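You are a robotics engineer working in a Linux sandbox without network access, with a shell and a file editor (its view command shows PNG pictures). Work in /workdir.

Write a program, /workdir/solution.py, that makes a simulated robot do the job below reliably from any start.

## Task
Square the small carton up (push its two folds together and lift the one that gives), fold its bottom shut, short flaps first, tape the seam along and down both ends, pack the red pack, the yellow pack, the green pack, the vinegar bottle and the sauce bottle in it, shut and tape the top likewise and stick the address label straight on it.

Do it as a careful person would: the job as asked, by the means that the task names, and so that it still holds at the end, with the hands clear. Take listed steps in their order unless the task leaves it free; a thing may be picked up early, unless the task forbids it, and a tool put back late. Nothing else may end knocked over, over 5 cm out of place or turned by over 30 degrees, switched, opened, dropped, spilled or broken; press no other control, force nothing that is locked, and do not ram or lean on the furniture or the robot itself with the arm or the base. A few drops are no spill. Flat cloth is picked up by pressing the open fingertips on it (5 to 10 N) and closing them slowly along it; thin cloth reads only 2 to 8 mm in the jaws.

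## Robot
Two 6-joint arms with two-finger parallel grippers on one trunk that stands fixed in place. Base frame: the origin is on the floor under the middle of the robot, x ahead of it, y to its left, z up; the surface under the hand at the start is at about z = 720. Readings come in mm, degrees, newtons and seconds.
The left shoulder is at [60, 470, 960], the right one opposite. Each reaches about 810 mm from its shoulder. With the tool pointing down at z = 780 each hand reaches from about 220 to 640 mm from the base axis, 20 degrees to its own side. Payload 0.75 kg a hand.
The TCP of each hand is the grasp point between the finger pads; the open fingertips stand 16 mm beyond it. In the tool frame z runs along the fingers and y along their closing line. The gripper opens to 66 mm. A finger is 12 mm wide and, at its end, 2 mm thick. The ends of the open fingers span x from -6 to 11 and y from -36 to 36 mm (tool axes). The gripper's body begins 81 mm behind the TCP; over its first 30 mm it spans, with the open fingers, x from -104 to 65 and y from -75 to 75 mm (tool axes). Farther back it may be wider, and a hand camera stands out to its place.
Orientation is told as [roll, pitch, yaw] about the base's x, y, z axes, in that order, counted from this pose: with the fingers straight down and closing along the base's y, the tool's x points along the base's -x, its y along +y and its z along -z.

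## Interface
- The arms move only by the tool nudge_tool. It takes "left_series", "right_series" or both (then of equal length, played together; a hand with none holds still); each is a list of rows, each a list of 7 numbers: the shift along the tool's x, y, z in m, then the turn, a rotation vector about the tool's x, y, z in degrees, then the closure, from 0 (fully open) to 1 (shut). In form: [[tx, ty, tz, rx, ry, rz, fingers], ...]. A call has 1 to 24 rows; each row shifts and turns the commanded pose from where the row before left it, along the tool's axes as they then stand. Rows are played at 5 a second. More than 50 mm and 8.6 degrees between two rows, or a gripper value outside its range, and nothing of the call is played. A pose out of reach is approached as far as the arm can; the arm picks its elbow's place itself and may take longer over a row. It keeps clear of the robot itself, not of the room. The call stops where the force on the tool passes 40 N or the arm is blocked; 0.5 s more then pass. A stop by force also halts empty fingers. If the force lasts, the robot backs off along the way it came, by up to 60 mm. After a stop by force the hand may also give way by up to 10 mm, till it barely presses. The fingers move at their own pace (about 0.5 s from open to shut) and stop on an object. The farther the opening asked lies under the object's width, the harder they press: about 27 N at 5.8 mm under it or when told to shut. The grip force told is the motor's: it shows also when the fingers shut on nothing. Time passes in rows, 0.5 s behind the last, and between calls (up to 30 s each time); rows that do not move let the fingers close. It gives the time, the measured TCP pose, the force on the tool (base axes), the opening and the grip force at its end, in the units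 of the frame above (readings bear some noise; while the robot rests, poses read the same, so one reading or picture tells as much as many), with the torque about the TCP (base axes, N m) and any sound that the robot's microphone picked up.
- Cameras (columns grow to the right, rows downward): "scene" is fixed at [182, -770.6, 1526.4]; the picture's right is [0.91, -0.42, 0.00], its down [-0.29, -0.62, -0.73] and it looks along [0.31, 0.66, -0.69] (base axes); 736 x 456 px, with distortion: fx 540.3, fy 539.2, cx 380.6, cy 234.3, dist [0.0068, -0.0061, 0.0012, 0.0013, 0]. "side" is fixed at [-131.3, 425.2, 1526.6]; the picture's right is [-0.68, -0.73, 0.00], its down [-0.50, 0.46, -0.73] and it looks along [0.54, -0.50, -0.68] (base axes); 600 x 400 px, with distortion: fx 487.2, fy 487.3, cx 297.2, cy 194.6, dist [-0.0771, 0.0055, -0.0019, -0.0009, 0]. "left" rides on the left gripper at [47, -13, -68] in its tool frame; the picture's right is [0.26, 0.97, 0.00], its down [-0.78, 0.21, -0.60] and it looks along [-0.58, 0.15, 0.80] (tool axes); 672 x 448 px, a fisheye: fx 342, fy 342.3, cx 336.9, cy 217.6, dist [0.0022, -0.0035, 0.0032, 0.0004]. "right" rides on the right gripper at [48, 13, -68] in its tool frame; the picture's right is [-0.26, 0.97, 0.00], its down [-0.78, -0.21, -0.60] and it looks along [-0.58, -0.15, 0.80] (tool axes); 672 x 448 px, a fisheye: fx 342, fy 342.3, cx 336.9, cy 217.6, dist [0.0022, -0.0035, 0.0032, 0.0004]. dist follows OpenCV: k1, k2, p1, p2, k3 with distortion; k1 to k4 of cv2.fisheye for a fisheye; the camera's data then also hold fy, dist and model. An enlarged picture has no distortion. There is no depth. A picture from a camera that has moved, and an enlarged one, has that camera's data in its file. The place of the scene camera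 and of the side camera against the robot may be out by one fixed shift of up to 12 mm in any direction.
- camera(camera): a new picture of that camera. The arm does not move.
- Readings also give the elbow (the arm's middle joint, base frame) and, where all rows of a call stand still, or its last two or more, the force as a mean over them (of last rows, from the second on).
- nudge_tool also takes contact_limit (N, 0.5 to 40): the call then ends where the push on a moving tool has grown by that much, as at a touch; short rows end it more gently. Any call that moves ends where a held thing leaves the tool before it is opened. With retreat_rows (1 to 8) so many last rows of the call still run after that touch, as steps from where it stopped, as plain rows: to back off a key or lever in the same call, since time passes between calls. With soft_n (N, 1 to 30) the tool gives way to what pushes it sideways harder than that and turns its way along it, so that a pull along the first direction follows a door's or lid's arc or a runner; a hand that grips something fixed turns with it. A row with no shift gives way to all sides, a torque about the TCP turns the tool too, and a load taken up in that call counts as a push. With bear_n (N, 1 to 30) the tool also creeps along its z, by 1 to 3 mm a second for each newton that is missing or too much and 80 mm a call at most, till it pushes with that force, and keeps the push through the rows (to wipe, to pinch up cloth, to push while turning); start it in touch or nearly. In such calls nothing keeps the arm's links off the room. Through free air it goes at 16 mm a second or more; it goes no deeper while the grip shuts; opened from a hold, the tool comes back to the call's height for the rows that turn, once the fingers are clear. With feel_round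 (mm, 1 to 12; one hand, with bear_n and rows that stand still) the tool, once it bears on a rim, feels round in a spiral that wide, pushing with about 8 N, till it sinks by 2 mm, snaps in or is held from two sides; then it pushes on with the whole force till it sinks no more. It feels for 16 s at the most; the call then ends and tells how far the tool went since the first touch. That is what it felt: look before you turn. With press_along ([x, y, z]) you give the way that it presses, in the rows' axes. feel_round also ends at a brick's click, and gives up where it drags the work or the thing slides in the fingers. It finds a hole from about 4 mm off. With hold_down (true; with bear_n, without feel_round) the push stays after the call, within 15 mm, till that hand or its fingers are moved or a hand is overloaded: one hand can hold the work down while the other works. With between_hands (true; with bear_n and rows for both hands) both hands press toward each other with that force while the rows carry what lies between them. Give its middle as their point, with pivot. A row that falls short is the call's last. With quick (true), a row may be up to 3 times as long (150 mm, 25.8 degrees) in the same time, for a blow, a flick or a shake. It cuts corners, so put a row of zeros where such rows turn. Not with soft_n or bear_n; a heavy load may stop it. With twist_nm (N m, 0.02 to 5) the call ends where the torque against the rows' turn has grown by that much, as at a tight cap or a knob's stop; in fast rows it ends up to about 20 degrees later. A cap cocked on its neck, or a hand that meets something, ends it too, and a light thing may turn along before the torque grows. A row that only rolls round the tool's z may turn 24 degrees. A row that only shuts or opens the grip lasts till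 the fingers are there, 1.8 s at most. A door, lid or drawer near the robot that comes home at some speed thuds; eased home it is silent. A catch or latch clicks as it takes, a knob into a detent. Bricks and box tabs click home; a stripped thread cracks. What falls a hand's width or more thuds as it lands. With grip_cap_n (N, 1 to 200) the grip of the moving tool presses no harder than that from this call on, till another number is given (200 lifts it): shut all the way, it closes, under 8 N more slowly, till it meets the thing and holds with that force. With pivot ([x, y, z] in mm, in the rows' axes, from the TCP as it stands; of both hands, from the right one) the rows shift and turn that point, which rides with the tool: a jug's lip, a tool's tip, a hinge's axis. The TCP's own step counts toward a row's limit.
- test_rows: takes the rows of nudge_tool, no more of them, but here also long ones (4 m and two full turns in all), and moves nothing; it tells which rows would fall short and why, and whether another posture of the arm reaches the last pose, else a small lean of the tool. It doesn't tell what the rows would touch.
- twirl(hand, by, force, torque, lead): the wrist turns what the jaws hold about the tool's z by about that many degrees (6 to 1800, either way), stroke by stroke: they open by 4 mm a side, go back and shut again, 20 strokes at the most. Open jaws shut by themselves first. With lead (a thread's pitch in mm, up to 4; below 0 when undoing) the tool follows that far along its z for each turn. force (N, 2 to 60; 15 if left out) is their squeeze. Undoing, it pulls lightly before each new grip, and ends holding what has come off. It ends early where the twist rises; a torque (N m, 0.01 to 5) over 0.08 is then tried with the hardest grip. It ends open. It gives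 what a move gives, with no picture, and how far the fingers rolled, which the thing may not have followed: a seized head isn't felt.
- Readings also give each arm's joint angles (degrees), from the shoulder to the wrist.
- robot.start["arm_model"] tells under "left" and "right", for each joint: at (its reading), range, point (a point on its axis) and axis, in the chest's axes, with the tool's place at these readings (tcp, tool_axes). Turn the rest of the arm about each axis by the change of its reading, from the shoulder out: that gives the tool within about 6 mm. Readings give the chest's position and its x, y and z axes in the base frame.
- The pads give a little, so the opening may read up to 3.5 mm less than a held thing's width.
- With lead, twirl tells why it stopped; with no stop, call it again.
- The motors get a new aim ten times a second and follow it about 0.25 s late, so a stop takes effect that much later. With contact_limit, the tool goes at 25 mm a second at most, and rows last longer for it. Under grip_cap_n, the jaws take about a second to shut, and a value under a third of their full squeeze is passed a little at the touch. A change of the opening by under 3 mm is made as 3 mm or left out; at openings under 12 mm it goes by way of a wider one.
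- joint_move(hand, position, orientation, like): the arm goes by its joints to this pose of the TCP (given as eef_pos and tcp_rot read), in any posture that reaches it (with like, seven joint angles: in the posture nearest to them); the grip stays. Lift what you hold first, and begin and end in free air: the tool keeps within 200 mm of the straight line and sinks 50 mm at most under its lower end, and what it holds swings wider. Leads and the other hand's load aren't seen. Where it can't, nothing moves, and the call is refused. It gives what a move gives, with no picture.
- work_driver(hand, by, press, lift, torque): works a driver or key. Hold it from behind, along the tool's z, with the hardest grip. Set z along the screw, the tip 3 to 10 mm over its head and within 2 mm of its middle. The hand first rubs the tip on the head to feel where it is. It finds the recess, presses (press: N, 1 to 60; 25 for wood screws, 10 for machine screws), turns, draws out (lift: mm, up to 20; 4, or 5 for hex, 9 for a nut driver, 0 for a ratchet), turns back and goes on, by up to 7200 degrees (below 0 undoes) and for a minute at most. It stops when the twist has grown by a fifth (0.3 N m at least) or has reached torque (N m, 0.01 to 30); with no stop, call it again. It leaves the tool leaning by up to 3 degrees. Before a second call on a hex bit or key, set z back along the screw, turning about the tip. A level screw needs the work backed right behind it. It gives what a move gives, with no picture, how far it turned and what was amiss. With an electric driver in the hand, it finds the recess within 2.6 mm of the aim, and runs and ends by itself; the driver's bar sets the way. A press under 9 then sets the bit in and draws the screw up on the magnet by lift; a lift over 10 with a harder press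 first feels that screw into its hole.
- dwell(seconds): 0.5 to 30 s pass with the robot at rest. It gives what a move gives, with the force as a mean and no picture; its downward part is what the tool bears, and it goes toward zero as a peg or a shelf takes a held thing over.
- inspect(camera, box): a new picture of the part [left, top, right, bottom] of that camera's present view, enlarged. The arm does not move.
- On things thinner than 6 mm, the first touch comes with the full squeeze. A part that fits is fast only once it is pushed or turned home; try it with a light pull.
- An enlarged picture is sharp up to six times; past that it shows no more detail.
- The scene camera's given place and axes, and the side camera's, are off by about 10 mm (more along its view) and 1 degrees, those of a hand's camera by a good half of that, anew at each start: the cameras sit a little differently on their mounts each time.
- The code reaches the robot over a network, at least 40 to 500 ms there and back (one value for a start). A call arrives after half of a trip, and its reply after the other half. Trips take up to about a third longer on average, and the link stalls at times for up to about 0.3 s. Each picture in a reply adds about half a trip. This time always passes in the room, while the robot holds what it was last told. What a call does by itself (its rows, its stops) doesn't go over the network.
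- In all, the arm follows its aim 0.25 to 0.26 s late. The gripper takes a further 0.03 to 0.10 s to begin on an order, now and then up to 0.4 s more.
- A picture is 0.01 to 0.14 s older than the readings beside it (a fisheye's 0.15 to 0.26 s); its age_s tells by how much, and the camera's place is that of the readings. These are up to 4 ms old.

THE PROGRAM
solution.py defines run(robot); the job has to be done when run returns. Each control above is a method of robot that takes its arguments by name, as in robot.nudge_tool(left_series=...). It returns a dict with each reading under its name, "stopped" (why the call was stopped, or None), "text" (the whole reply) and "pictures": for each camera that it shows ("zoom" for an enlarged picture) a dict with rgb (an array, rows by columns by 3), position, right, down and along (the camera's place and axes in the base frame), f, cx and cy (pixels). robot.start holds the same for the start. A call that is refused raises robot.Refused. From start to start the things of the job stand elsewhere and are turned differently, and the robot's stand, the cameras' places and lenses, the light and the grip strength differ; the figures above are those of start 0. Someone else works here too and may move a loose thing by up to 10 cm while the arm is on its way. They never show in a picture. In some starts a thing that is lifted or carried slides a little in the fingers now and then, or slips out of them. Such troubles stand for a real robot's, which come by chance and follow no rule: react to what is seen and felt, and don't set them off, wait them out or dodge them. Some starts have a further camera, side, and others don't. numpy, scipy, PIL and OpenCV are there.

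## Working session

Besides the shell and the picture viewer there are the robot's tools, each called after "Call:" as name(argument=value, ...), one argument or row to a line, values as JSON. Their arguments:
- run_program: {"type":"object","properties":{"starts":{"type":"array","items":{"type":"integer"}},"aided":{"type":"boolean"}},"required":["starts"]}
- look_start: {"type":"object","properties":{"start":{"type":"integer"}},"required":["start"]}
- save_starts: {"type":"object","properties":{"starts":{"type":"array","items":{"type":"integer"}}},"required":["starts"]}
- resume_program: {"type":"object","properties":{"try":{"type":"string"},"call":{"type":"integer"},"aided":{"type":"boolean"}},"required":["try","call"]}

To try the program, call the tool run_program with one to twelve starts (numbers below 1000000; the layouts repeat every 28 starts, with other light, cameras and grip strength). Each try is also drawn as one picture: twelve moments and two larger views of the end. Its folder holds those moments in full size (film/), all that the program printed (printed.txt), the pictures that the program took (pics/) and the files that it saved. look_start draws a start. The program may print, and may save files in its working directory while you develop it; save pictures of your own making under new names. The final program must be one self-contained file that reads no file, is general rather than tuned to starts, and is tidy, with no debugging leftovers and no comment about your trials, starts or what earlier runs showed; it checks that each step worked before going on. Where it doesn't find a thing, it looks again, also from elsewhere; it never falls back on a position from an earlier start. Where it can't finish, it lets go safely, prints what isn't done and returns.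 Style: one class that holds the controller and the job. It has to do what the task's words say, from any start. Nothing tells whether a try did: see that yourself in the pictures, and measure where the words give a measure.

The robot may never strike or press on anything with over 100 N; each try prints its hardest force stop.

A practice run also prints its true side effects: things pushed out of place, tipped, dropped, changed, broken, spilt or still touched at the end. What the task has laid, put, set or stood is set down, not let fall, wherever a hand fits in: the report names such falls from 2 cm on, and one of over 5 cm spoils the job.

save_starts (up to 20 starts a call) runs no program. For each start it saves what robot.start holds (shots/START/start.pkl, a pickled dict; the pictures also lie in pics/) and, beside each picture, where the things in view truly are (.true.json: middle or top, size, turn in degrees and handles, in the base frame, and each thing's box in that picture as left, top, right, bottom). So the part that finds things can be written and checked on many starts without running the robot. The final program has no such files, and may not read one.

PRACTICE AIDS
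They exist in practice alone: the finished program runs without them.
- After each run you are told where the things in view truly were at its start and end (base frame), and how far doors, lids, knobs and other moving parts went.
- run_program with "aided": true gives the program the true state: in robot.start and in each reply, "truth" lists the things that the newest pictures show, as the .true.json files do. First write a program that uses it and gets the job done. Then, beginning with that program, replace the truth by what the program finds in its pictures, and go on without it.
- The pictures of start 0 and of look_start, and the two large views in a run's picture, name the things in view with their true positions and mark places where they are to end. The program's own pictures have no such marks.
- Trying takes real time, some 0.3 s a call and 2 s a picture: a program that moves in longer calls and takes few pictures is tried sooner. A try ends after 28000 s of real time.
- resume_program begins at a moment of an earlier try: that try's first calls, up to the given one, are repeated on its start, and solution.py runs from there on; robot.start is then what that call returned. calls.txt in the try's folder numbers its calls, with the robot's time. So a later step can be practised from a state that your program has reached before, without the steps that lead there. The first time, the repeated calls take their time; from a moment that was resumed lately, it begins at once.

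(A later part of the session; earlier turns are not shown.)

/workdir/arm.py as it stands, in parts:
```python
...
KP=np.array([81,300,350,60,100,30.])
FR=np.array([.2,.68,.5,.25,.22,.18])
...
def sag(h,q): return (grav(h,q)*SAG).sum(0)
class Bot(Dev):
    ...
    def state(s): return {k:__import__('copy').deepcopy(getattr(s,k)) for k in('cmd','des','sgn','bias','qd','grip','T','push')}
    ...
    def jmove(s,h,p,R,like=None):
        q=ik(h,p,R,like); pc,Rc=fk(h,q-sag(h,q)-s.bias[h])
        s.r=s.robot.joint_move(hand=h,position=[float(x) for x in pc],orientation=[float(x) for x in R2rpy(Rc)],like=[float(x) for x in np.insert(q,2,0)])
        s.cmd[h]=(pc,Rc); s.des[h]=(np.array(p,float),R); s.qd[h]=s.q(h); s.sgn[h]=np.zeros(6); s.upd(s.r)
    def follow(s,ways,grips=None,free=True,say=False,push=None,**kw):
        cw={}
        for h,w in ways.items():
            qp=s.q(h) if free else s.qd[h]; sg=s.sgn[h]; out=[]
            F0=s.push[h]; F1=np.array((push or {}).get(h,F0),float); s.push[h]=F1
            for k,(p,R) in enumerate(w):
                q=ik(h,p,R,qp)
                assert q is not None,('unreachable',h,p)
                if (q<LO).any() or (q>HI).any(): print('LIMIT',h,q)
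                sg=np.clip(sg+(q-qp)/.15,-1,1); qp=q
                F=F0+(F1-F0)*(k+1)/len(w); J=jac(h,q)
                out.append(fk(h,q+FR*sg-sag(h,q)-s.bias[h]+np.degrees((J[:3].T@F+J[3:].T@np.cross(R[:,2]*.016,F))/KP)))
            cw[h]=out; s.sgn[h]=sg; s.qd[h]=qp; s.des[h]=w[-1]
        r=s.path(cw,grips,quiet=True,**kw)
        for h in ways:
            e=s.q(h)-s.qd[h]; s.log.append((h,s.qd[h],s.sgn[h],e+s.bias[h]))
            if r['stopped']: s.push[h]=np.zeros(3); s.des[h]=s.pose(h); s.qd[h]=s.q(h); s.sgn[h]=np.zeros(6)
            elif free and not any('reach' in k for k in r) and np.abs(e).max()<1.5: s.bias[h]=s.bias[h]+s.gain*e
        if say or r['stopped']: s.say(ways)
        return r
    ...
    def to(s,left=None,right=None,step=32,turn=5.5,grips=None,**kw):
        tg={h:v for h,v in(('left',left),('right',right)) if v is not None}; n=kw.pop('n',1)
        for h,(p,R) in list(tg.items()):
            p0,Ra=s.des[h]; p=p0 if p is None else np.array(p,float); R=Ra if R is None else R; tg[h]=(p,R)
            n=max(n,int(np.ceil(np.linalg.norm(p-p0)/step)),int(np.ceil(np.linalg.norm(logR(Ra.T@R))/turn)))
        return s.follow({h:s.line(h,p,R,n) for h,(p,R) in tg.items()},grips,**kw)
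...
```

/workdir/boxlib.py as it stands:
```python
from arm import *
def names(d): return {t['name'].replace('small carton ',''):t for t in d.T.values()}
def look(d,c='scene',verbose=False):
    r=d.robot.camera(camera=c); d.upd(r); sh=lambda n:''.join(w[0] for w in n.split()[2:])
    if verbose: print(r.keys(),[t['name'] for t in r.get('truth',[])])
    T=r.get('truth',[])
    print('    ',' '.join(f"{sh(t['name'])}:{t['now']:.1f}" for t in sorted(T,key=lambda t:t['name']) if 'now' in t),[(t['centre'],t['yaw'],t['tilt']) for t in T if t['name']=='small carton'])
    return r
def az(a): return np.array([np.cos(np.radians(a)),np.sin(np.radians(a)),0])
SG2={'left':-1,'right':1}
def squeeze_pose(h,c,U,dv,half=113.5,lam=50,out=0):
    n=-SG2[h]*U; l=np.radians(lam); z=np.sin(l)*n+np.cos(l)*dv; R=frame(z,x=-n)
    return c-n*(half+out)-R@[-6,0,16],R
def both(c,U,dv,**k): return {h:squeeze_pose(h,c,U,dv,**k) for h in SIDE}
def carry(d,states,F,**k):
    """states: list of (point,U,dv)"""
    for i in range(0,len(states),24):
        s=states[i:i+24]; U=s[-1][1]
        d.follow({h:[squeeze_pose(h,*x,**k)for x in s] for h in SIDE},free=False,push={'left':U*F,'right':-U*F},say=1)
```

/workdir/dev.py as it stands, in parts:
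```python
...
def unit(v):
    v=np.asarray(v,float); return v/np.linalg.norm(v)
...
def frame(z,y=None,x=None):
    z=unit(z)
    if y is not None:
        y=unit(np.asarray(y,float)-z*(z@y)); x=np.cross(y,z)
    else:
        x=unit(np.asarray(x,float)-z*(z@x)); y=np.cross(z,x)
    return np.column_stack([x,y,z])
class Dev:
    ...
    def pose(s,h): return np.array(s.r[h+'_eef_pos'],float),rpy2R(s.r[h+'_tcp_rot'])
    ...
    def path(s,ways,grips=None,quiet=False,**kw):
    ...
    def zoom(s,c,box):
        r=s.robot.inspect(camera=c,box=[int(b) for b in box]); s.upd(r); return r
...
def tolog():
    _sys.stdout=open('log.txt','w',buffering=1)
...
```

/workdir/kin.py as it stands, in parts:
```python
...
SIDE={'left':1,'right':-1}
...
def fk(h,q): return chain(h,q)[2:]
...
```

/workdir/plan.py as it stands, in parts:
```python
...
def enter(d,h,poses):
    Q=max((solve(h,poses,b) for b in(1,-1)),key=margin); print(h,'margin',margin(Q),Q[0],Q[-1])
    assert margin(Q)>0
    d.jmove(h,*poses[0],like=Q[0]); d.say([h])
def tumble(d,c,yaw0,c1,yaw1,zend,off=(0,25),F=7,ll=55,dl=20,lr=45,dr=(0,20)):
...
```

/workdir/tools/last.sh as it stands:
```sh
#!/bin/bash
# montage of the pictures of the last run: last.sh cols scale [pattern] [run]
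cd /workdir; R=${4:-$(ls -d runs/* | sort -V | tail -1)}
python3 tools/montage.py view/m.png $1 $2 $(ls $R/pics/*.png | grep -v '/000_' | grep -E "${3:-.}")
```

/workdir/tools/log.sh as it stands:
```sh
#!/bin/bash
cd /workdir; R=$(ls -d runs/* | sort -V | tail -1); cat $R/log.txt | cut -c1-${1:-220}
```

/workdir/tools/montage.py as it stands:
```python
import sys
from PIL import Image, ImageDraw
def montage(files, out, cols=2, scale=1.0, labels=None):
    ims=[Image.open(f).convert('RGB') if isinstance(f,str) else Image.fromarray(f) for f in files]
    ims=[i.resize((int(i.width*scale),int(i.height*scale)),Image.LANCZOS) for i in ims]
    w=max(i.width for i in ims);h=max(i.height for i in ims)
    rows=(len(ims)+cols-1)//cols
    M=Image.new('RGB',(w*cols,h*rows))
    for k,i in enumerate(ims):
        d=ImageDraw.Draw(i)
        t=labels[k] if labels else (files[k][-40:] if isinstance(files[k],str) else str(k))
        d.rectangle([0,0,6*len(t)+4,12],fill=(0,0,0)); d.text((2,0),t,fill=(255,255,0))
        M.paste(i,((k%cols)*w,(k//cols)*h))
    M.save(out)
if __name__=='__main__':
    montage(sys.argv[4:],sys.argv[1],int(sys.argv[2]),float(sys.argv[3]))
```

Call:
resume_program(
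  try="030_start13",
  call=64,
  aided=true,
)

```text
start 13: the program crashed; ended at 133 s after 10 calls; force stops 0; side effects: sampler left is still touched; picture: runs/035_start13/film.png
truly, at the start (base frame, mm): small carton middle [396.0, 50.0, 722.0], turned -91.0 degrees; red pack middle [400.0, 326.0, 782.0], turned 91.0 degrees; small carton inside top [334.0, 52.0, 798.0], turned -91.0 degrees; yellow pack middle [325.0, 320.0, 782.0], turned 94.0 degrees; green pack middle [250.0, 314.0, 782.0], turned 97.0 degrees; vinegar bottle middle [363.0, 418.0, 772.0], turned 94.0 degrees; sauce bottle middle [273.0, 411.0, 772.0], turned 94.0 degrees; address label middle [442.0, -327.0, 795.0], turned -86.0 degrees; small carton front bottom flap middle [289.0, 53.0, 722.0], turned to 0.0 degrees (shut 90.0, open 0.0); small carton left bottom flap middle [294.0, 88.0, 728.0], turned to 0.0 degrees (shut 90.0, open 0.0); small carton back bottom flap middle [286.0, -97.0, 731.0], turned to 0.0 degrees (shut 90.0, open 0.0); small carton left wall middle [396.0, 85.0, 728.0], turned to 2.0 degrees (shut 90.0, open 0.0); small carton back wall middle [392.0, -100.0, 731.0], turned to 178.0 degrees (shut 90.0, open 0.0); small carton right bottom flap middle [289.0, -132.0, 724.0], turned to -0.0 degrees (shut 90.0, open 0.0); sampler tray middle [322.0, 360.0, 727.0], turned 94.0 degrees; small carton right wall middle [391.0, -135.0, 724.0], turned to 2.0 degrees (shut 90.0, open 0.0)
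truly, at the end (base frame, mm): small carton middle [353.0, -83.0, 864.0], turned -41.0 degrees; red pack middle [400.0, 326.0, 782.0], turned 91.0 degrees; small carton inside top [403.0, -26.0, 926.0], turned -41.0 degrees; yellow pack middle [325.0, 320.0, 782.0], turned 94.0 degrees; green pack middle [250.0, 314.0, 782.0], turned 97.0 degrees; vinegar bottle middle [363.0, 418.0, 772.0], turned 94.0 degrees; sauce bottle middle [273.0, 411.0, 772.0], turned 94.0 degrees; address label middle [442.0, -327.0, 795.0], turned -86.0 degrees; small carton left wall middle [324.0, 45.0, 864.0], turned to 85.8 degrees (shut 90.0, open 0.0); small carton right wall middle [491.0, -103.0, 864.0], turned to 85.8 degrees (shut 90.0, open 0.0); small carton left bottom flap middle [324.0, 45.0, 966.0], turned to -0.0 degrees (shut 90.0, open 0.0); small carton right bottom flap middle [491.0, -103.0, 966.0], turned to -0.0 degrees (shut 90.0, open 0.0); small carton left top flap middle [324.0, 45.0, 762.0], turned to -0.0 degrees (shut 90.0, open 0.0); small carton right top flap middle [491.0, -103.0, 762.0], turned to -0.0 degrees (shut 90.0, open 0.0); small carton back wall middle [462.0, 25.0, 864.0], turned to 94.2 degrees (shut 90.0, open 0.0); small carton front bottom flap middle [353.0, -83.0, 970.0], turned to 0.9 degrees (shut 90.0, open 0.0)
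truly, parts that move: small carton front bottom flap turns from 90 (shut) to 0 (open) degrees: 0 at the start, 0 to 0.9 on the way, 0.9 at the end; small carton left bottom flap turns from 90 (shut) to 0 (open) degrees: 0 at the start, 0 to 0 on the way, -0 at the end; small carton back bottom flap turns from 90 (shut) to 0 (open) degrees: 0 at the start, 0 to 0 on the way, 0 at the end; small carton left wall turns from 90 (shut) to 0 (open) degrees: 2 at the start, 2 to 92.7 on the way, 85.8 at the end; small carton back wall turns from 90 (shut) to 0 (open) degrees: 178 at the start, 87.3 to 178 on the way, 94.2 at the end; small carton right bottom flap turns from 90 (shut) to 0 (open) degrees: -0 at the start, -0 to -0 on the way, -0 at the end; small carton right wall turns from 90 (shut) to 0 (open) degrees: 2 at the start, 2 to 92.7 on the way, 85.8 at the end; small carton back top flap turns from 90 (shut) to 0 (open) degrees: 0 at the start, 0 to 0 on the way, 0 at the end
Traceback (most recent call last):
  File "solution.py", line 5, in run
    tumble(d,[403,-83,799.],-88,[385,-50],-40,861,F=18,lr=55,dr=(0,40),off=(0,20))
    ~~~~~~^^^^^^^^^^^^^^^^^^^^^^^^^^^^^^^^^^^^^^^^^^^^^^^^^^^^^^^^^^^^^^^^^^^^^^^^
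  File "/workdir/plan.py", line 47, in tumble
    go(C,F,U,free=False); go(D,F,az(yaw1),free=False); look(d); go(E,F,az(yaw1),free=False); go(E[-1:]*4,0,U,free=False); look(d)
                                                                ~~^^^^^^^^^^^^^^^^^^^^^^^^^
  File "/workdir/plan.py", line 45, in go
    def go(S,F,U,**k): d.follow({h:[p[h] for p in S] for h in SIDE},push={'left':U*F,'right':-U*F},say=1,**k)
                       ~~~~~~~~^^^^^^^^^^^^^^^^^^^^^^^^^^^^^^^^^^^^^^^^^^^^^^^^^^^^^^^^^^^^^^^^^^^^^^^^^^^^^^
  File "/workdir/arm.py", line 34, in follow
    r=s.path(cw,grips,quiet=True,**kw)
  File "/workdir/dev.py", line 44, in path
    s.r=s.robot.nudge_tool(**a,**kw); s.upd(s.r)
        ~~~~~~~~~~~~~~~~~~^^^^^^^^^^
Refused: row 1 steps farther than a row can; nothing moved
```

```bash
cd /workdir; tools/log.sh 200; tail -1 runs/035*/calls.txt
```

```text
left margin 31.701367450593125 [ 39.   13.2 110.9 -97.3 -29.6  53.4] [ 52.8  12.9 140.1 -25.3 -53.8  84.8]
t117 l p[396.7  71.5 970.8] e[ 0.6 -0.4  7.8] er[-0.5 -0.9  0.5] F[-0.1 -1.   1.6] w0.0 g24 q[ 39  12 111 -97 -29  53]
right margin 11.270704308720383 [  11.    10.1  113.7   63.4   64.8 -115. ] [  17.    52.5   51.6   62.6   91.4 -152.2]
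t120 r p[ 409.9 -236.   961.8] e[ 1.5  2.  -1.5] er[-0.2  0.2  0.5] F[ 4.1  1.1 -1. ] w66.0 g0 q[  11   11  113   63   65 -115]
t122 l p[396.   74.2 823.2] e[-0.1  2.3  0.2] er[0.4 0.3 0.2] F[-3.1  1.1  2.7] w65.3 g0 q[ 39  32 115 -61 -34  11]
t122 r p[ 406.9 -238.1  820.6] e[-1.5 -0.1 -2.7] er[0.2 0.2 0.1] F[-2.6 -0.3  0.8] w0.0 g24 q[  11   30  118   76   57 -141]
t124 l p[397.   47.6 823.3] e[-0.   0.7  0.3] er[ 0.  -0.2  0.2] F[-3.1  3.8  2.1] w65.3 g0 q[ 42  34 111 -59 -32  12]
t124 r p[ 410.4 -212.8  824.1] e[2.9 0.2 0.8] er[ 0.1 -0.1  0. ] F[-2.6 -2.1  2.4] w0.0 g24 q[  15   30  116   78   55 -139]
t125 l p[398.9  46.5 823.7] e[ 1.9 -0.4  0.7] er[-0.5  0.6  0.7] F[-1.5 17.3  1.9] w65.7 g1 q[ 42  34 110 -60 -32  13]
t125 r p[ 409.7 -211.   825.2] e[2.2 2.  1.9] er[ 0.3 -0.   0.1] F[ -3.4 -16.9   1. ] w0.0 g24 q[  15   30  116   79   55 -139]
     bw:91.2 lbf:-0.0 ltf:-0.0 lw:88.8 rbf:-0.0 rtf:-0.0 rw:88.8 [([404.0, -79.0, 722.0], -89.0, 0)]
t128 l p[377.1  77.9 923.5] e[-1.9 -2.  -0.5] er[ 0.  -0.3 -0.7] F[ 4.3 12.  -3.2] w65.7 g0 q[ 40  15 117 -82 -29  36]
t128 r p[ 389.4 -179.2  925.5] e[-0.1  0.8  1.2] er[0.1 0.1 0.1] F[ -0.3 -16.3  -4.2] w0.0 g24 q[  21   14  117   71   55 -119]
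t133 l p[317.   68.4 896.3] e[0. 0. 0.] er[0. 0. 0.] F[-0.6  1.4 -3.6] w65.3 g0 q[ 46  19 130 -45 -44  83]
t133 r p[ 485.8 -140.1  903.1] e[0. 0. 0.] er[0. 0. 0.] F[ 6.2  1.9 -1.3] w0.0 g24 q[  19   44   74   63   79 -153]
   STOP stopped in row 22 (right hand): the arm was blocked (hand on something outside); the commanded pose is now the measured one
     bw:94.2 fbf:0.9 lbf:-0.0 ltf:-0.0 lw:85.8 rbf:-0.0 rtf:-0.0 rw:85.8 [([350.0, -87.0, 864.0], -41.0, 89)]
73 132.8 s camera
```

```bash
cd /workdir
cat >> plan.py <<'EOF'
def park(d,hands=SIDE):
    for h in hands: d.jmove(h,np.array([300,270.*SIDE[h],1130]),R0,like=np.array([40,0,80,0,90,40.]))
def boxpose(d):
    N=names(d); a,b=np.array(N['left wall']['centre']),np.array(N['right wall']['centre']); U=unit((b-a)*[1,1,0]); return (a+b)/2,U,np.cross(Z,U)
def flap_path(hinge,n,R,angles,rho,tip=(2,0,16),gap=5):
    out=[]
    for th in angles:
        t=np.radians(th); r=np.interp(th,*rho); p=hinge+r*(np.sin(t)*n+np.cos(t)*Z)+gap*(np.sin(t)*Z-np.cos(t)*n)
        out.append((p-R@np.array(tip,float),R))
    return out
def lean(n,a,side=0):
    """hand pointing down, leaning its tip toward n by a and toward Z x n by side; camera outward"""
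    return frame(-Z+n*np.tan(np.radians(a))+np.cross(Z,n)*np.tan(np.radians(side)),x=-n)
EOF
cat > solution.py <<'EOF'
import sys,os; sys.path.insert(0,'/workdir')
from plan import *
def run(robot):
    tolog(); d=Bot(robot); d.grip={'left':0,'right':1}
    U=az(-41)
    d.by(left=-U*30,right=U*30,free=False); d.by(left=Z*70,right=Z*70,free=False); park(d); look(d); look(d,'side')
    c,U,W=boxpose(d); print(c,U)
    R={'left':lean(U,30,0),'right':lean(-U,30,-28)}
    def P(angles): return {h:flap_path(c+U*110*SG2[h]+Z*64,-U*SG2[h],R[h],angles,([0,90,135],[58,50,42]),gap=7) for h in SIDE}
    A=P(np.arange(-20,136,6.5))
    for h in SIDE: enter(d,h,[(A[h][0][0]+Z*50,R[h])]+A[h])
    d.to(**{h:A[h][0] for h in SIDE},grips={'left':1,'right':1})
    for a,b in ((-15,45),(50,90),(95,135),(138,150)):
        d.follow(P(np.arange(a,b+1,5 if b<140 else 3)),free=False,say=1); look(d)
    d.r=robot.dwell(seconds=8)
    d.follow(P(np.arange(145,60,-5)),free=False,say=1); look(d)
    d.by(left=Z*80,right=Z*80,free=False); park(d); look(d); look(d,'side')
    pickle.dump((d.state(),),open('/workdir/st036.pkl','wb'))
EOF
```

```text
(no output)
```

Call:
resume_program(
  try="035_start13",
  call=73,
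  aided=true,
)

```text
start 13: the program ran to its end; ended at 177 s after 25 calls; force stops 0; side effects: none; picture: runs/036_start13/film.png
truly, at the start (base frame, mm): small carton middle [396.0, 50.0, 722.0], turned -91.0 degrees; red pack middle [400.0, 326.0, 782.0], turned 91.0 degrees; small carton inside top [334.0, 52.0, 798.0], turned -91.0 degrees; yellow pack middle [325.0, 320.0, 782.0], turned 94.0 degrees; green pack middle [250.0, 314.0, 782.0], turned 97.0 degrees; vinegar bottle middle [363.0, 418.0, 772.0], turned 94.0 degrees; sauce bottle middle [273.0, 411.0, 772.0], turned 94.0 degrees; address label middle [442.0, -327.0, 795.0], turned -86.0 degrees; small carton front bottom flap middle [289.0, 53.0, 722.0], turned to 0.0 degrees (shut 90.0, open 0.0); small carton left bottom flap middle [294.0, 88.0, 728.0], turned to 0.0 degrees (shut 90.0, open 0.0); small carton back bottom flap middle [286.0, -97.0, 731.0], turned to 0.0 degrees (shut 90.0, open 0.0); small carton left wall middle [396.0, 85.0, 728.0], turned to 2.0 degrees (shut 90.0, open 0.0); small carton back wall middle [392.0, -100.0, 731.0], turned to 178.0 degrees (shut 90.0, open 0.0); small carton right bottom flap middle [289.0, -132.0, 724.0], turned to -0.0 degrees (shut 90.0, open 0.0); sampler tray middle [322.0, 360.0, 727.0], turned 94.0 degrees; small carton right wall middle [391.0, -135.0, 724.0], turned to 2.0 degrees (shut 90.0, open 0.0)
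truly, at the end (base frame, mm): small carton middle [369.0, -63.0, 864.0], turned -20.0 degrees; red pack middle [400.0, 326.0, 782.0], turned 91.0 degrees; small carton inside top [395.0, 9.0, 926.0], turned -20.0 degrees; yellow pack middle [325.0, 320.0, 782.0], turned 94.0 degrees; green pack middle [250.0, 314.0, 782.0], turned 97.0 degrees; vinegar bottle middle [363.0, 418.0, 772.0], turned 94.0 degrees; sauce bottle middle [273.0, 411.0, 772.0], turned 94.0 degrees; address label middle [442.0, -327.0, 795.0], turned -86.0 degrees; small carton front bottom flap middle [369.0, -63.0, 970.0], turned to 0.4 degrees (shut 90.0, open 0.0); small carton left bottom flap middle [324.0, 25.0, 966.0], turned to 0.8 degrees (shut 90.0, open 0.0); small carton back bottom flap middle [487.0, 35.0, 970.0], turned to -0.5 degrees (shut 90.0, open 0.0); small carton right bottom flap middle [531.0, -54.0, 966.0], turned to 0.9 degrees (shut 90.0, open 0.0); small carton left wall middle [323.0, 26.0, 864.0], turned to 59.3 degrees (shut 90.0, open 0.0); small carton back wall middle [487.0, 35.0, 864.0], turned to 120.7 degrees (shut 90.0, open 0.0); small carton right wall middle [532.0, -54.0, 864.0], turned to 59.3 degrees (shut 90.0, open 0.0); label feeder middle [468.0, -325.0, 757.0], turned -86.0 degrees
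truly, parts that move: small carton front bottom flap turns from 90 (shut) to 0 (open) degrees: 0 at the start, -1.8 to 0.9 on the way, 0.4 at the end; small carton left bottom flap turns from 90 (shut) to 0 (open) degrees: 0 at the start, 0 to 4.7 on the way, 0.8 at the end; small carton back bottom flap turns from 90 (shut) to 0 (open) degrees: 0 at the start, -1.5 to 0 on the way, -0.5 at the end; small carton left wall turns from 90 (shut) to 0 (open) degrees: 2 at the start, 2 to 92.7 on the way, 59.3 at the end; small carton back wall turns from 90 (shut) to 0 (open) degrees: 178 at the start, 87.3 to 178 on the way, 120.7 at the end; small carton right bottom flap turns from 90 (shut) to 0 (open) degrees: -0 at the start, -0 to 4.4 on the way, 0.9 at the end; small carton right wall turns from 90 (shut) to 0 (open) degrees: 2 at the start, 2 to 92.7 on the way, 59.3 at the end; small carton back top flap turns from 90 (shut) to 0 (open) degrees: 0 at the start, 0 to 0 on the way, 0 at the end
```

```bash
cd /workdir; tools/log.sh 200; tail -1 runs/036*/calls.txt; tools/last.sh 3 .7 'scene|side'
```

```text
     bbf:0.0 fbf:0.9 lbf:1.4 lw:85.9 rbf:-0.0 rw:85.9 [([370.0, -61.0, 864.0], -53.0, 90)]
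     bbf:0.0 fbf:0.9 lbf:1.4 lw:85.9 rbf:-0.0 rw:85.9 [([370.0, -61.0, 864.0], -53.0, 90)]
[434.5 -19.5 864. ] [ 0.6 -0.8  0. ]
left margin 30.768468190285212 [52.1  3.2 94.1  0.8 52.7 -1.7] [52.3 21.3 93.1  1.  35.6 -1.8]
t144 l p[ 350.6   96.2 1052.5] e[1.2 1.2 7.5] er[-0.3 -0.4  0.2] F[ 0.8 -0.6  1.4] w65.3 g0 q[52  3 93  1 53 -2]
right margin 31.903103029945086 [  25.5   26.7   63.5   33.8   71.1 -113.9] [  33.    30.1   82.1   39.5   48.9 -122.1]
t147 r p[ 510.5 -138.7 1047.1] e[-2.9 -1.1  3.6] er[-0.3 -0.3  0. ] F[-5.7 -1.9 -1. ] w0.0 g24 q[  26   26   64   33   71 -114]
t151 l p[385.5  48.5 985.9] e[ 0.5  1.4 -0.1] er[0.2 0.2 0.1] F[-3.4  4.4 -0.7] w0.0 g23 q[52 16 87  1 47 -2]
t151 r p[481.4 -95.1 981.3] e[ 3.6 -5.3 -3.2] er[-0.3 -0.  -0.6] F[ 4.6 -0.2  1.4] w0.0 g24 q[  32   26   76   35   57 -115]
     bbf:-1.5 bw:138.4 fbf:-1.8 lbf:4.7 lw:41.6 rbf:4.4 rtf:-0.0 rw:41.6 [([362.0, -49.0, 864.0], -20.0, 90)]
t153 l p[395.6  34.1 952.9] e[0.6 0.4 3. ] er[-0.1  0.1  0.2] F[-1.2  1.6  3.6] w0.0 g23 q[52 21 86  1 42 -2]
t153 r p[473.5 -81.8 951. ] e[ 5.7 -5.5  2.6] er[ 0.  -0.2 -0.7] F[ 1.8 -1.3  4.4] w0.0 g24 q[  34   28   80   37   52 -117]
     bbf:-1.2 bw:149.6 fbf:-0.8 lbf:2.1 lw:30.4 rbf:1.2 rtf:-0.0 rw:30.4 [([364.0, -45.0, 864.0], -13.0, 90)]
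t156 l p[386.2  45.5 924.2] e[ 0.4 -0.5  6.1] er[-0.7 -0.1  0.3] F[ 2.3 -2.7  1.1] w0.0 g23 q[52 20 94  1 35 -2]
t156 r p[477.8 -76.8 946.2] e[ 0.8 11.8 29.6] er[ 2.8 -1.9 -0.2] F[-4.2 -2.7 20.9] w0.0 g24 q[  33   28   81   41   49 -122]
     bbf:-1.2 bw:151.6 fbf:-0.8 lbf:1.5 ltf:-0.0 lw:28.4 rbf:1.2 rw:28.4 [([365.0, -39.0, 864.0], -13.0, 90)]
t158 l p[380.9  51.2 910.5] e[-0.4 -0.9  0.5] er[-0.3  0.  -0.2] F[ 2.3 -4.4 -0.3] w0.0 g23 q[52 20 97  2 33 -2]
t158 r p[478.5 -76.3 945.6] e[-3.  18.4 37.1] er[ 3.6 -2.5  0.4] F[-4.6 -0.9 26.4] w0.0 g24 q[  33   28   81   42   48 -124]
     bbf:-1.2 bw:151.5 fbf:-0.8 lbf:1.5 ltf:-0.0 lw:28.5 rbf:1.2 rw:28.5 [([366.0, -38.0, 864.0], -13.0, 90)]
t170 l p[391.9  38.6 967.6] e[ 0.3  0.4 -3.7] er[0.5 0.3 0. ] F[-0.7 -0.3 -3.1] w0.0 g23 q[52 20 86  1 45 -1]
t170 r p[474.7 -82.3 965.2] e[ 3.5 -1.5 -4.6] er[-0.5  0.2 -0.1] F[ 1.6  0.6 -3.4] w0.0 g24 q[  34   28   77   35   55 -115]
     bbf:-1.1 bw:145.3 fbf:-0.0 lbf:1.2 ltf:-0.0 lw:34.7 rbf:1.2 rw:34.7 [([360.0, -49.0, 885.0], -9.0, 86)]
     bbf:-0.5 bw:120.7 fbf:0.4 lbf:0.8 lw:59.3 rbf:0.9 rw:59.3 [([369.0, -63.0, 864.0], -20.0, 90)]
     bbf:-0.5 bw:120.7 fbf:0.4 lbf:0.8 lw:59.3 rbf:0.9 rw:59.3 [([369.0, -63.0, 864.0], -20.0, 90)]
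98 176.5 s camera
```

View /workdir/view/m.png

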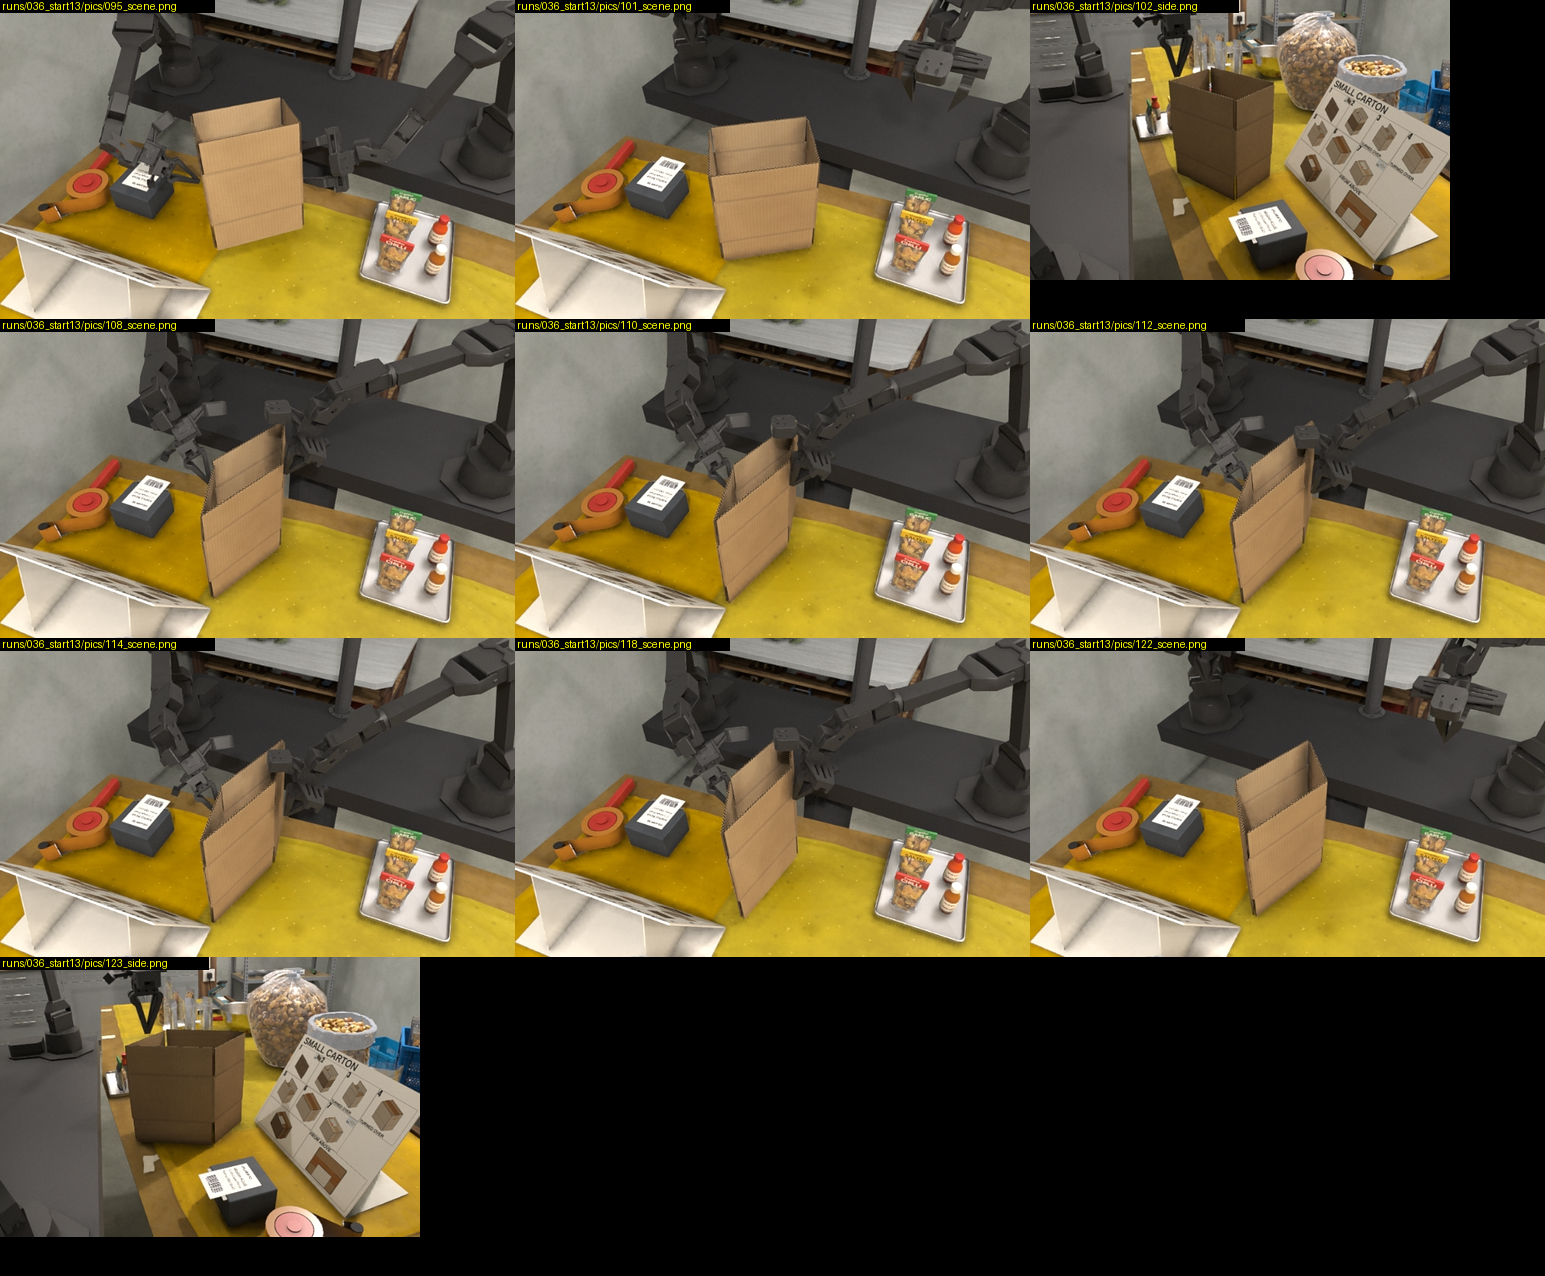

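```bash
cd /workdir; sed -n '74,84p' runs/036*/calls.txt; cat > solution.py <<'EOF'
import sys,os; sys.path.insert(0,'/workdir')
from plan import *
def run(robot):
    tolog(); d=Bot(robot); d.grip={'left':0,'right':1}
    look(d); look(d,'side')
    c,U,W=boxpose(d); print(c,U); print({k:(v['centre'],v.get('handles'),v['pivot'],v['axis']) for k,v in names(d).items() if 'bottom' in k})
    R={'left':lean(U,35,0),'right':lean(-U,35,-25)}
    def P(angles): return {h:flap_path(c+U*110*SG2[h]+Z*64,-U*SG2[h],R[h],angles,([0,90,135],[66,55,42]),tip=(-6,0,16),gap=3.3) for h in SIDE}
    A=P(np.arange(-20,136,6.5))
    for h in SIDE: enter(d,h,[(A[h][0][0]+Z*50,R[h])]+A[h])
    d.to(**{h:A[h][0] for h in SIDE},grips={'left':1,'right':1})
    def rep():
        d.upd(robot.camera(camera='side')); N=names(d); s=''
        for h in SIDE:
            p,R=d.pose(h); e=p+R@[-6,0,16]-N[h+' bottom flap']['centre']; f=np.array(d.r[h+'_force']); e2=p-d.des[h][0]
            s+=f" {h[0]} {np.array([e@U,e@W,e[2]])} e{np.array([e2@U,e2@W,e2[2]])} F{np.array([f@U,f@W,f[2]])} {N[h+' bottom flap']['now']}"
        print(f"t{d.r['t']:.0f}",s,'|',N['left wall']['now'],N['small carton']['yaw'],N['small carton']['tilt'],N['front bottom flap']['now'],N['back bottom flap']['now'])
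    for a in (-10,-4,0,3,6,9,12,16,20,25,30):
        d.to(**{h:v[0] for h,v in P([a]).items()},n=2,free=False); print(a,end=' '); rep()
    d.zoom('side',[150,50,330,170])
EOF
```

```text
74 133.8 s nudge_tool
75 135.2 s nudge_tool
76 138.7 s joint_move
77 141.8 s joint_move
78 141.9 s camera
79 142.0 s camera
80 143.9 s joint_move
81 146.6 s joint_move
82 147.6 s nudge_tool
83 150.9 s nudge_tool
84 151.0 s camera
```

Call:
resume_program(
  try="036_start13",
  call=77,
  aided=true,
)

```text
start 13: the program ran to its end; ended at 161 s after 28 calls; force stops 0; side effects: sampler right bottom is still touched; sampler left bottom is still touched; picture: runs/037_start13/film.png
truly, at the start (base frame, mm): small carton middle [396.0, 50.0, 722.0], turned -91.0 degrees; red pack middle [400.0, 326.0, 782.0], turned 91.0 degrees; small carton inside top [334.0, 52.0, 798.0], turned -91.0 degrees; yellow pack middle [325.0, 320.0, 782.0], turned 94.0 degrees; green pack middle [250.0, 314.0, 782.0], turned 97.0 degrees; vinegar bottle middle [363.0, 418.0, 772.0], turned 94.0 degrees; sauce bottle middle [273.0, 411.0, 772.0], turned 94.0 degrees; address label middle [442.0, -327.0, 795.0], turned -86.0 degrees; small carton front bottom flap middle [289.0, 53.0, 722.0], turned to 0.0 degrees (shut 90.0, open 0.0); small carton left bottom flap middle [294.0, 88.0, 728.0], turned to 0.0 degrees (shut 90.0, open 0.0); small carton back bottom flap middle [286.0, -97.0, 731.0], turned to 0.0 degrees (shut 90.0, open 0.0); small carton left wall middle [396.0, 85.0, 728.0], turned to 2.0 degrees (shut 90.0, open 0.0); small carton back wall middle [392.0, -100.0, 731.0], turned to 178.0 degrees (shut 90.0, open 0.0); small carton right bottom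 flap middle [289.0, -132.0, 724.0], turned to -0.0 degrees (shut 90.0, open 0.0); sampler tray middle [322.0, 360.0, 727.0], turned 94.0 degrees; small carton right wall middle [391.0, -135.0, 724.0], turned to 2.0 degrees (shut 90.0, open 0.0)
truly, at the end (base frame, mm): small carton middle [352.0, -63.0, 864.0], turned -25.0 degrees; red pack middle [400.0, 326.0, 782.0], turned 91.0 degrees; yellow pack middle [325.0, 320.0, 782.0], turned 94.0 degrees; green pack middle [250.0, 314.0, 782.0], turned 97.0 degrees; vinegar bottle middle [363.0, 418.0, 772.0], turned 94.0 degrees; sauce bottle middle [273.0, 411.0, 772.0], turned 94.0 degrees; address label middle [442.0, -327.0, 795.0], turned -86.0 degrees; small carton right bottom flap middle [519.0, -73.0, 966.0], turned to 4.7 degrees (shut 90.0, open 0.0); small carton left bottom flap middle [321.0, 18.0, 966.0], turned to 4.3 degrees (shut 90.0, open 0.0); small carton back bottom flap middle [489.0, 9.0, 970.0], turned to -1.4 degrees (shut 90.0, open 0.0); small carton right wall middle [521.0, -76.0, 864.0], turned to 51.4 degrees (shut 90.0, open 0.0); small carton front bottom flap middle [352.0, -63.0, 970.0], turned to -1.5 degrees (shut 90.0, open 0.0); small carton left wall middle [320.0, 21.0, 864.0], turned to 51.4 degrees (shut 90.0, open 0.0); small carton back wall middle [488.0, 8.0, 864.0], turned to 128.6 degrees (shut 90.0, open 0.0); small carton right top flap middle [521.0, -76.0, 762.0], turned to -0.0 degrees (shut 90.0, open 0.0); small carton left top flap middle [320.0, 21.0, 762.0], turned to -0.0 degrees (shut 90.0, open 0.0)
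truly, parts that move: small carton front bottom flap turns from 90 (shut) to 0 (open) degrees: 0 at the start, -1.5 to 0.9 on the way, -1.5 at the end; small carton left bottom flap turns from 90 (shut) to 0 (open) degrees: 0 at the start, 0 to 10.7 on the way, 4.3 at the end; small carton back bottom flap turns from 90 (shut) to 0 (open) degrees: 0 at the start, -1.5 to 0 on the way, -1.4 at the end; small carton left wall turns from 90 (shut) to 0 (open) degrees: 2 at the start, 2 to 85.9 on the way, 51.4 at the end; small carton back wall turns from 90 (shut) to 0 (open) degrees: 178 at the start, 94.1 to 178 on the way, 128.6 at the end; small carton right bottom flap turns from 90 (shut) to 0 (open) degrees: -0 at the start, -0 to 8.6 on the way, 4.7 at the end; small carton right wall turns from 90 (shut) to 0 (open) degrees: 2 at the start, 2 to 85.9 on the way, 51.4 at the end; small carton left top flap turns from 90 (shut) to 0 (open) degrees: -0 at the start, -0 to -0 on the way, -0 at the end
```

```bash
cd /workdir; tools/log.sh 600; tools/last.sh 1 1 'zoom'
```

```text
     bbf:0.0 bw:94.1 fbf:0.9 lbf:1.4 lw:85.9 rbf:-0.0 rw:85.9 [([370.0, -61.0, 864.0], -53.0, 90)]
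     bbf:0.0 bw:94.1 fbf:0.9 lbf:1.4 lw:85.9 rbf:-0.0 rw:85.9 [([370.0, -61.0, 864.0], -53.0, 90)]
[434.5 -19.5 864. ] [ 0.6 -0.8  0. ]
{'front bottom flap': ([370.0, -61.0, 970.0], [[349.0, -32.0, 1000.0]], [370.0, -61.0, 932.0], [-0.6, 0.8, 0.0]), 'left bottom flap': ([368.0, 70.0, 966.0], [[389.0, 82.0, 996.0]], [368.0, 70.0, 928.0], [0.84, 0.54, 0.0]), 'right bottom flap': ([501.0, -109.0, 966.0], [[481.0, -122.0, 996.0]], [501.0, -109.0, 928.0], [-0.84, -0.54, 0.0]), 'back bottom flap': ([499.0, 22.0, 970.0], [[520.0, -6.0, 1000.0]], [499.0, 22.0, 932.0], [0.6, -0.8, 0.0])}
left margin 30.28099237327922 [ 52.   -0.7 100.    1.1  45.7  -1.9] [ 52.2  18.8 101.    1.6  25.3  -2.4]
t144 l p[ 345.4  101.1 1056. ] e[0.2 0.4 7.4] er[-0.7 -0.5 -0. ] F[ 1.  -1.6  2.9] w65.3 g0 q[ 52  -1 100   1  46  -2]
right margin 30.97401409503574 [  23.2   31.6   55.1   37.9   79.7 -113.3] [  30.1   34.2   77.3   43.5   56.4 -124.9]
t147 r p[ 517.6 -142.7 1052.4] e[-2.5 -0.8  4.2] er[-0. -0. -0.] F[-4.1 -2.  -1. ] w0.0 g24 q[  23   31   55   38   80 -113]
-10 t149  l [-14.2   0.3  25.6] e[-1.   0.3 -0.9] F[-3.3 -0.1 -1.2] 1.4 r [11.5 -0.7 24.1] e[-1.6 -0.6 -2.4] F[1.9 7.1 0.7] -0.0 | 85.9 -53.0 90 0.9 0.0
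-4 t150  l [-6.3  0.  27.4] e[ 0.1  0.1 -0.2] F[-4.3  0.3 -1.4] 1.4 r [ 6.4 -0.5 24.1] e[ 0.  -0.3 -3.5] F[1.9 7.6 0.4] -0.0 | 85.9 -53.0 90 0.9 0.0
0 t151  l [-1.8  0.2 26.6] e[-0.   0.2 -1.4] F[-4.5  1.3 -2.8] 1.4 r [ 1.9 -0.6 24.4] e[ 0.1 -0.5 -3.6] F[1.1 7.3 0.6] 0.2 | 85.9 -53.0 90 0.9 0.0
3 t152  l [ 2.4 -0.4 28.1] e[ 0.7 -0.4  0.4] F[-4.8 -0.7 -1.3] 1.4 r [ 1.8  0.1 22.5] e[ 2.  -0.1 -4.2] F[3.8 6.6 0.1] 0.9 | 85.9 -53.0 90 0.9 0.0
6 t153  l [ 3.8 -0.6 26.8] e[ 0.2 -0.4 -0.4] F[-6.2  0.1 -1.8] 3.1 r [ 1.1 -0.4 23.5] e[ 4.7 -0.5 -3.7] F[ 2.1  1.7 -1.8] 2.5 | 85.9 -53.0 90 0.9 0.0
9 t155  l [ 4.8  0.1 25.6] e[ 0.1 -0.  -1. ] F[-6.7  0.2 -0.5] 6.2 r [ 1.1  0.5 24.2] e[ 7.2  0.8 -2.3] F[ 2.1  4.4 -0.5] 3.7 | 85.9 -53.0 90 0.9 0.0
12 t156  l [ 5.4  3.5 24.6] e[-0.1  0.2 -1.2] F[-7.1 -0.2 -0.5] 8.6 r [ 0.3  0.9 23.2] e[ 9.7  1.2 -2.5] F[3.5 7.  0.9] 5.2 | 85.6 -53.0 90 0.9 0.0
16 t157  l [ 7.5 20.1 23.8] e[ 0.3  0.  -0.6] F[-8.3  0.4 -0.9] 10.7 r [ 0.5  0.2 20.6] e[13.3  1.  -3.7] F[4.  8.6 1.2] 7.0 | 81.5 -48.0 90 0.9 0.0
20 t158  l [ 9.7 42.2 22. ] e[ 0.8  0.3 -0.8] F[-7.1  1.  -1.6] 9.9 r [ 0.9 -8.6 19.6] e[13.6  1.5 -3.1] F[4.8 5.1 0.8] 8.5 | 70.5 -40.0 90 -0.9 -0.4
25 t159  l [14.8 60.2 19.6] e[ 1.4  0.5 -0.8] F[-5.5 -0.2 -0.9] 6.5 r [ -3.3 -28.9  16.6] e[ 7.4  0.4 -3.7] F[2.3 7.  1.3] 6.1 | 56.7 -30.0 90 -1.5 -1.5
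30 t160  l [18.  69.6 18.9] e[1.9 0.9 1.2] F[-3.9 -0.6 -0.4] 4.3 r [ -4.3 -35.2  13.9] e[ 7.2  0.7 -3.6] F[2.1 6.7 1.2] 4.7 | 51.4 -25.0 90 -1.5 -1.4
```

View /workdir/view/m.png

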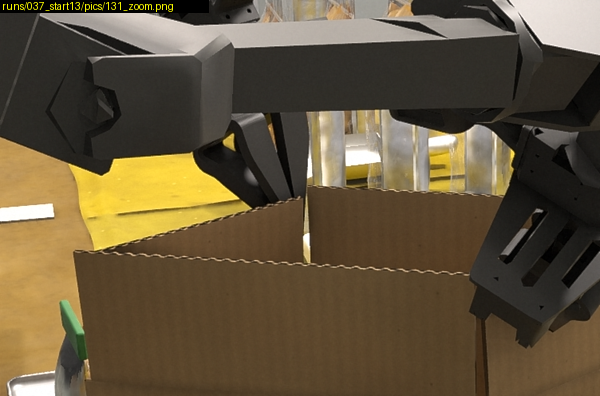

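```bash
cd /workdir
python3 - <<'EOF'
s=open('arm.py').read()
s=s.replace("""                out.append(fk(h,q+FR*sg-sag(h,q)-s.bias[h]+np.degrees((J[:3].T@F+J[3:].T@np.cross(R[:,2]*.016,F))/KP)))""",
"""                dq=(J[:3].T@F+J[3:].T@np.cross(R[:,2]*.016,F))/KP; dq*=min(1,.045/max(1e-9,np.linalg.norm(J[:3]@dq)))
                out.append(fk(h,q+FR*sg-sag(h,q)-s.bias[h]+np.degrees(dq)))""")
open('arm.py','w').write(s)
s=open('plan.py').read()
s=s.replace("def park(d,hands=SIDE):\n    for h in hands: d.jmove(h,np.array([300,270.*SIDE[h],1130]),R0,like=np.array([40,0,80,0,90,40.]))",
"def park(d,hands=SIDE):\n    d.to(**{h:(np.array([330,300.*SIDE[h],1080]),None) for h in hands})\n    for h in hands: d.jmove(h,np.array([300,300.*SIDE[h],1100]),R0,like=np.array([40,0,80,0,90,40.]))")
open('plan.py','w').write(s)
EOF
cat > solution.py <<'EOF'
import sys,os; sys.path.insert(0,'/workdir')
from plan import *
def run(robot):
    tolog(); st,u,w=pickle.load(open('/workdir/st030.pkl','rb')); d=Bot(robot,st)
    tumble(d,[403,-83,799.],-88,[370,-40],-80,861,F=16,lr=55,dr=(0,20),off=(0,15))
    park(d); look(d); look(d,'side')
    pickle.dump((d.state(),),open('/workdir/st038.pkl','wb'))
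    c,U,W=boxpose(d); print(c,U)
    R={'left':lean(U,30,0),'right':lean(-U,30,0)}
    def P(angles): return {h:flap_path(c+U*110*SG2[h]+Z*64,-U*SG2[h],R[h],angles,([0,90,135],[66,55,42]),tip=(-6,0,16),gap=3.3) for h in SIDE}
    A=P(np.arange(-20,136,6.5))
    for h in SIDE: enter(d,h,[(A[h][0][0]+Z*50,R[h])]+A[h])
    d.to(**{h:A[h][0] for h in SIDE},grips={'left':0,'right':0})
    def rep():
        d.upd(robot.camera(camera='side')); N=names(d); s=''
        for h in SIDE:
            p,R=d.pose(h); e=p+R@[-6,0,16]-N[h+' bottom flap']['centre']; f=np.array(d.r[h+'_force']); e2=p-d.des[h][0]
            s+=f" {h[0]} {np.array([e@U,e@W,e[2]])} e{np.array([e2@U,e2@W,e2[2]])} F{np.array([f@U,f@W,f[2]])} {N[h+' bottom flap']['now']}"
        print(f"t{d.r['t']:.0f}",s,'|',N['left wall']['now'],N['small carton']['yaw'],N['small carton']['tilt'],N['front bottom flap']['now'],N['back bottom flap']['now'])
    for a in (-8,0,8,16,24,32,40,50,60,75,90):
        d.to(**{h:v[0] for h,v in P([a]).items()},n=3,free=False); print(a,end=' '); rep()
EOF
```

```text
(no output)
```

Call:
resume_program(
  try="030_start13",
  call=64,
  aided=true,
)

```text
start 13: the program ran to its end; ended at 172 s after 44 calls; force stops 0; side effects: sampler left bottom is still touched; sampler right bottom is still touched; picture: runs/038_start13/film.png
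truly, at the start (base frame, mm): small carton middle [396.0, 50.0, 722.0], turned -91.0 degrees; red pack middle [400.0, 326.0, 782.0], turned 91.0 degrees; small carton inside top [334.0, 52.0, 798.0], turned -91.0 degrees; yellow pack middle [325.0, 320.0, 782.0], turned 94.0 degrees; green pack middle [250.0, 314.0, 782.0], turned 97.0 degrees; vinegar bottle middle [363.0, 418.0, 772.0], turned 94.0 degrees; sauce bottle middle [273.0, 411.0, 772.0], turned 94.0 degrees; address label middle [442.0, -327.0, 795.0], turned -86.0 degrees; small carton front bottom flap middle [289.0, 53.0, 722.0], turned to 0.0 degrees (shut 90.0, open 0.0); small carton left bottom flap middle [294.0, 88.0, 728.0], turned to 0.0 degrees (shut 90.0, open 0.0); small carton back bottom flap middle [286.0, -97.0, 731.0], turned to 0.0 degrees (shut 90.0, open 0.0); small carton left wall middle [396.0, 85.0, 728.0], turned to 2.0 degrees (shut 90.0, open 0.0); small carton back wall middle [392.0, -100.0, 731.0], turned to 178.0 degrees (shut 90.0, open 0.0); small carton right bottom flap middle [289.0, -132.0, 724.0], turned to -0.0 degrees (shut 90.0, open 0.0); sampler tray middle [322.0, 360.0, 727.0], turned 94.0 degrees; small carton right wall middle [391.0, -135.0, 724.0], turned to 2.0 degrees (shut 90.0, open 0.0)
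truly, at the end (base frame, mm): small carton middle [298.0, -42.0, 864.0], turned -86.0 degrees; red pack middle [400.0, 326.0, 782.0], turned 91.0 degrees; small carton inside top [375.0, -36.0, 926.0], turned -86.0 degrees; yellow pack middle [325.0, 320.0, 782.0], turned 94.0 degrees; green pack middle [250.0, 314.0, 782.0], turned 97.0 degrees; vinegar bottle middle [363.0, 418.0, 772.0], turned 94.0 degrees; sauce bottle middle [273.0, 411.0, 772.0], turned 94.0 degrees; address label middle [442.0, -327.0, 795.0], turned -86.0 degrees; small carton left bottom flap middle [369.0, 37.0, 926.0], turned to 93.2 degrees (shut 90.0, open 0.0); small carton right bottom flap middle [381.0, -111.0, 919.0], turned to 103.3 degrees (shut 90.0, open 0.0); small carton right wall middle [384.0, -148.0, 864.0], turned to 89.2 degrees (shut 90.0, open 0.0); small carton left wall middle [367.0, 75.0, 864.0], turned to 89.2 degrees (shut 90.0, open 0.0); small carton back bottom flap middle [451.0, -32.0, 970.0], turned to 0.0 degrees (shut 90.0, open 0.0); small carton front bottom flap middle [299.0, -42.0, 970.0], turned to 0.9 degrees (shut 90.0, open 0.0); small carton back wall middle [452.0, -32.0, 864.0], turned to 90.8 degrees (shut 90.0, open 0.0); small carton right top flap middle [383.0, -148.0, 761.0], turned to -0.0 degrees (shut 90.0, open 0.0)
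truly, parts that move: small carton front bottom flap turns from 90 (shut) to 0 (open) degrees: 0 at the start, 0 to 0.9 on the way, 0.9 at the end; small carton left bottom flap turns from 90 (shut) to 0 (open) degrees: 0 at the start, 0 to 93.2 on the way, 93.2 at the end; small carton back bottom flap turns from 90 (shut) to 0 (open) degrees: 0 at the start, 0 to 0 on the way, 0 at the end; small carton left wall turns from 90 (shut) to 0 (open) degrees: 2 at the start, 2 to 94.4 on the way, 89.2 at the end; small carton back wall turns from 90 (shut) to 0 (open) degrees: 178 at the start, 85.6 to 178 on the way, 90.8 at the end; small carton right bottom flap turns from 90 (shut) to 0 (open) degrees: -0 at the start, -0 to 103.3 on the way, 103.3 at the end; small carton right wall turns from 90 (shut) to 0 (open) degrees: 2 at the start, 2 to 94.4 on the way, 89.2 at the end; small carton back top flap turns from 90 (shut) to 0 (open) degrees: 0 at the start, 0 to 1.2 on the way, 0.5 at the end
```

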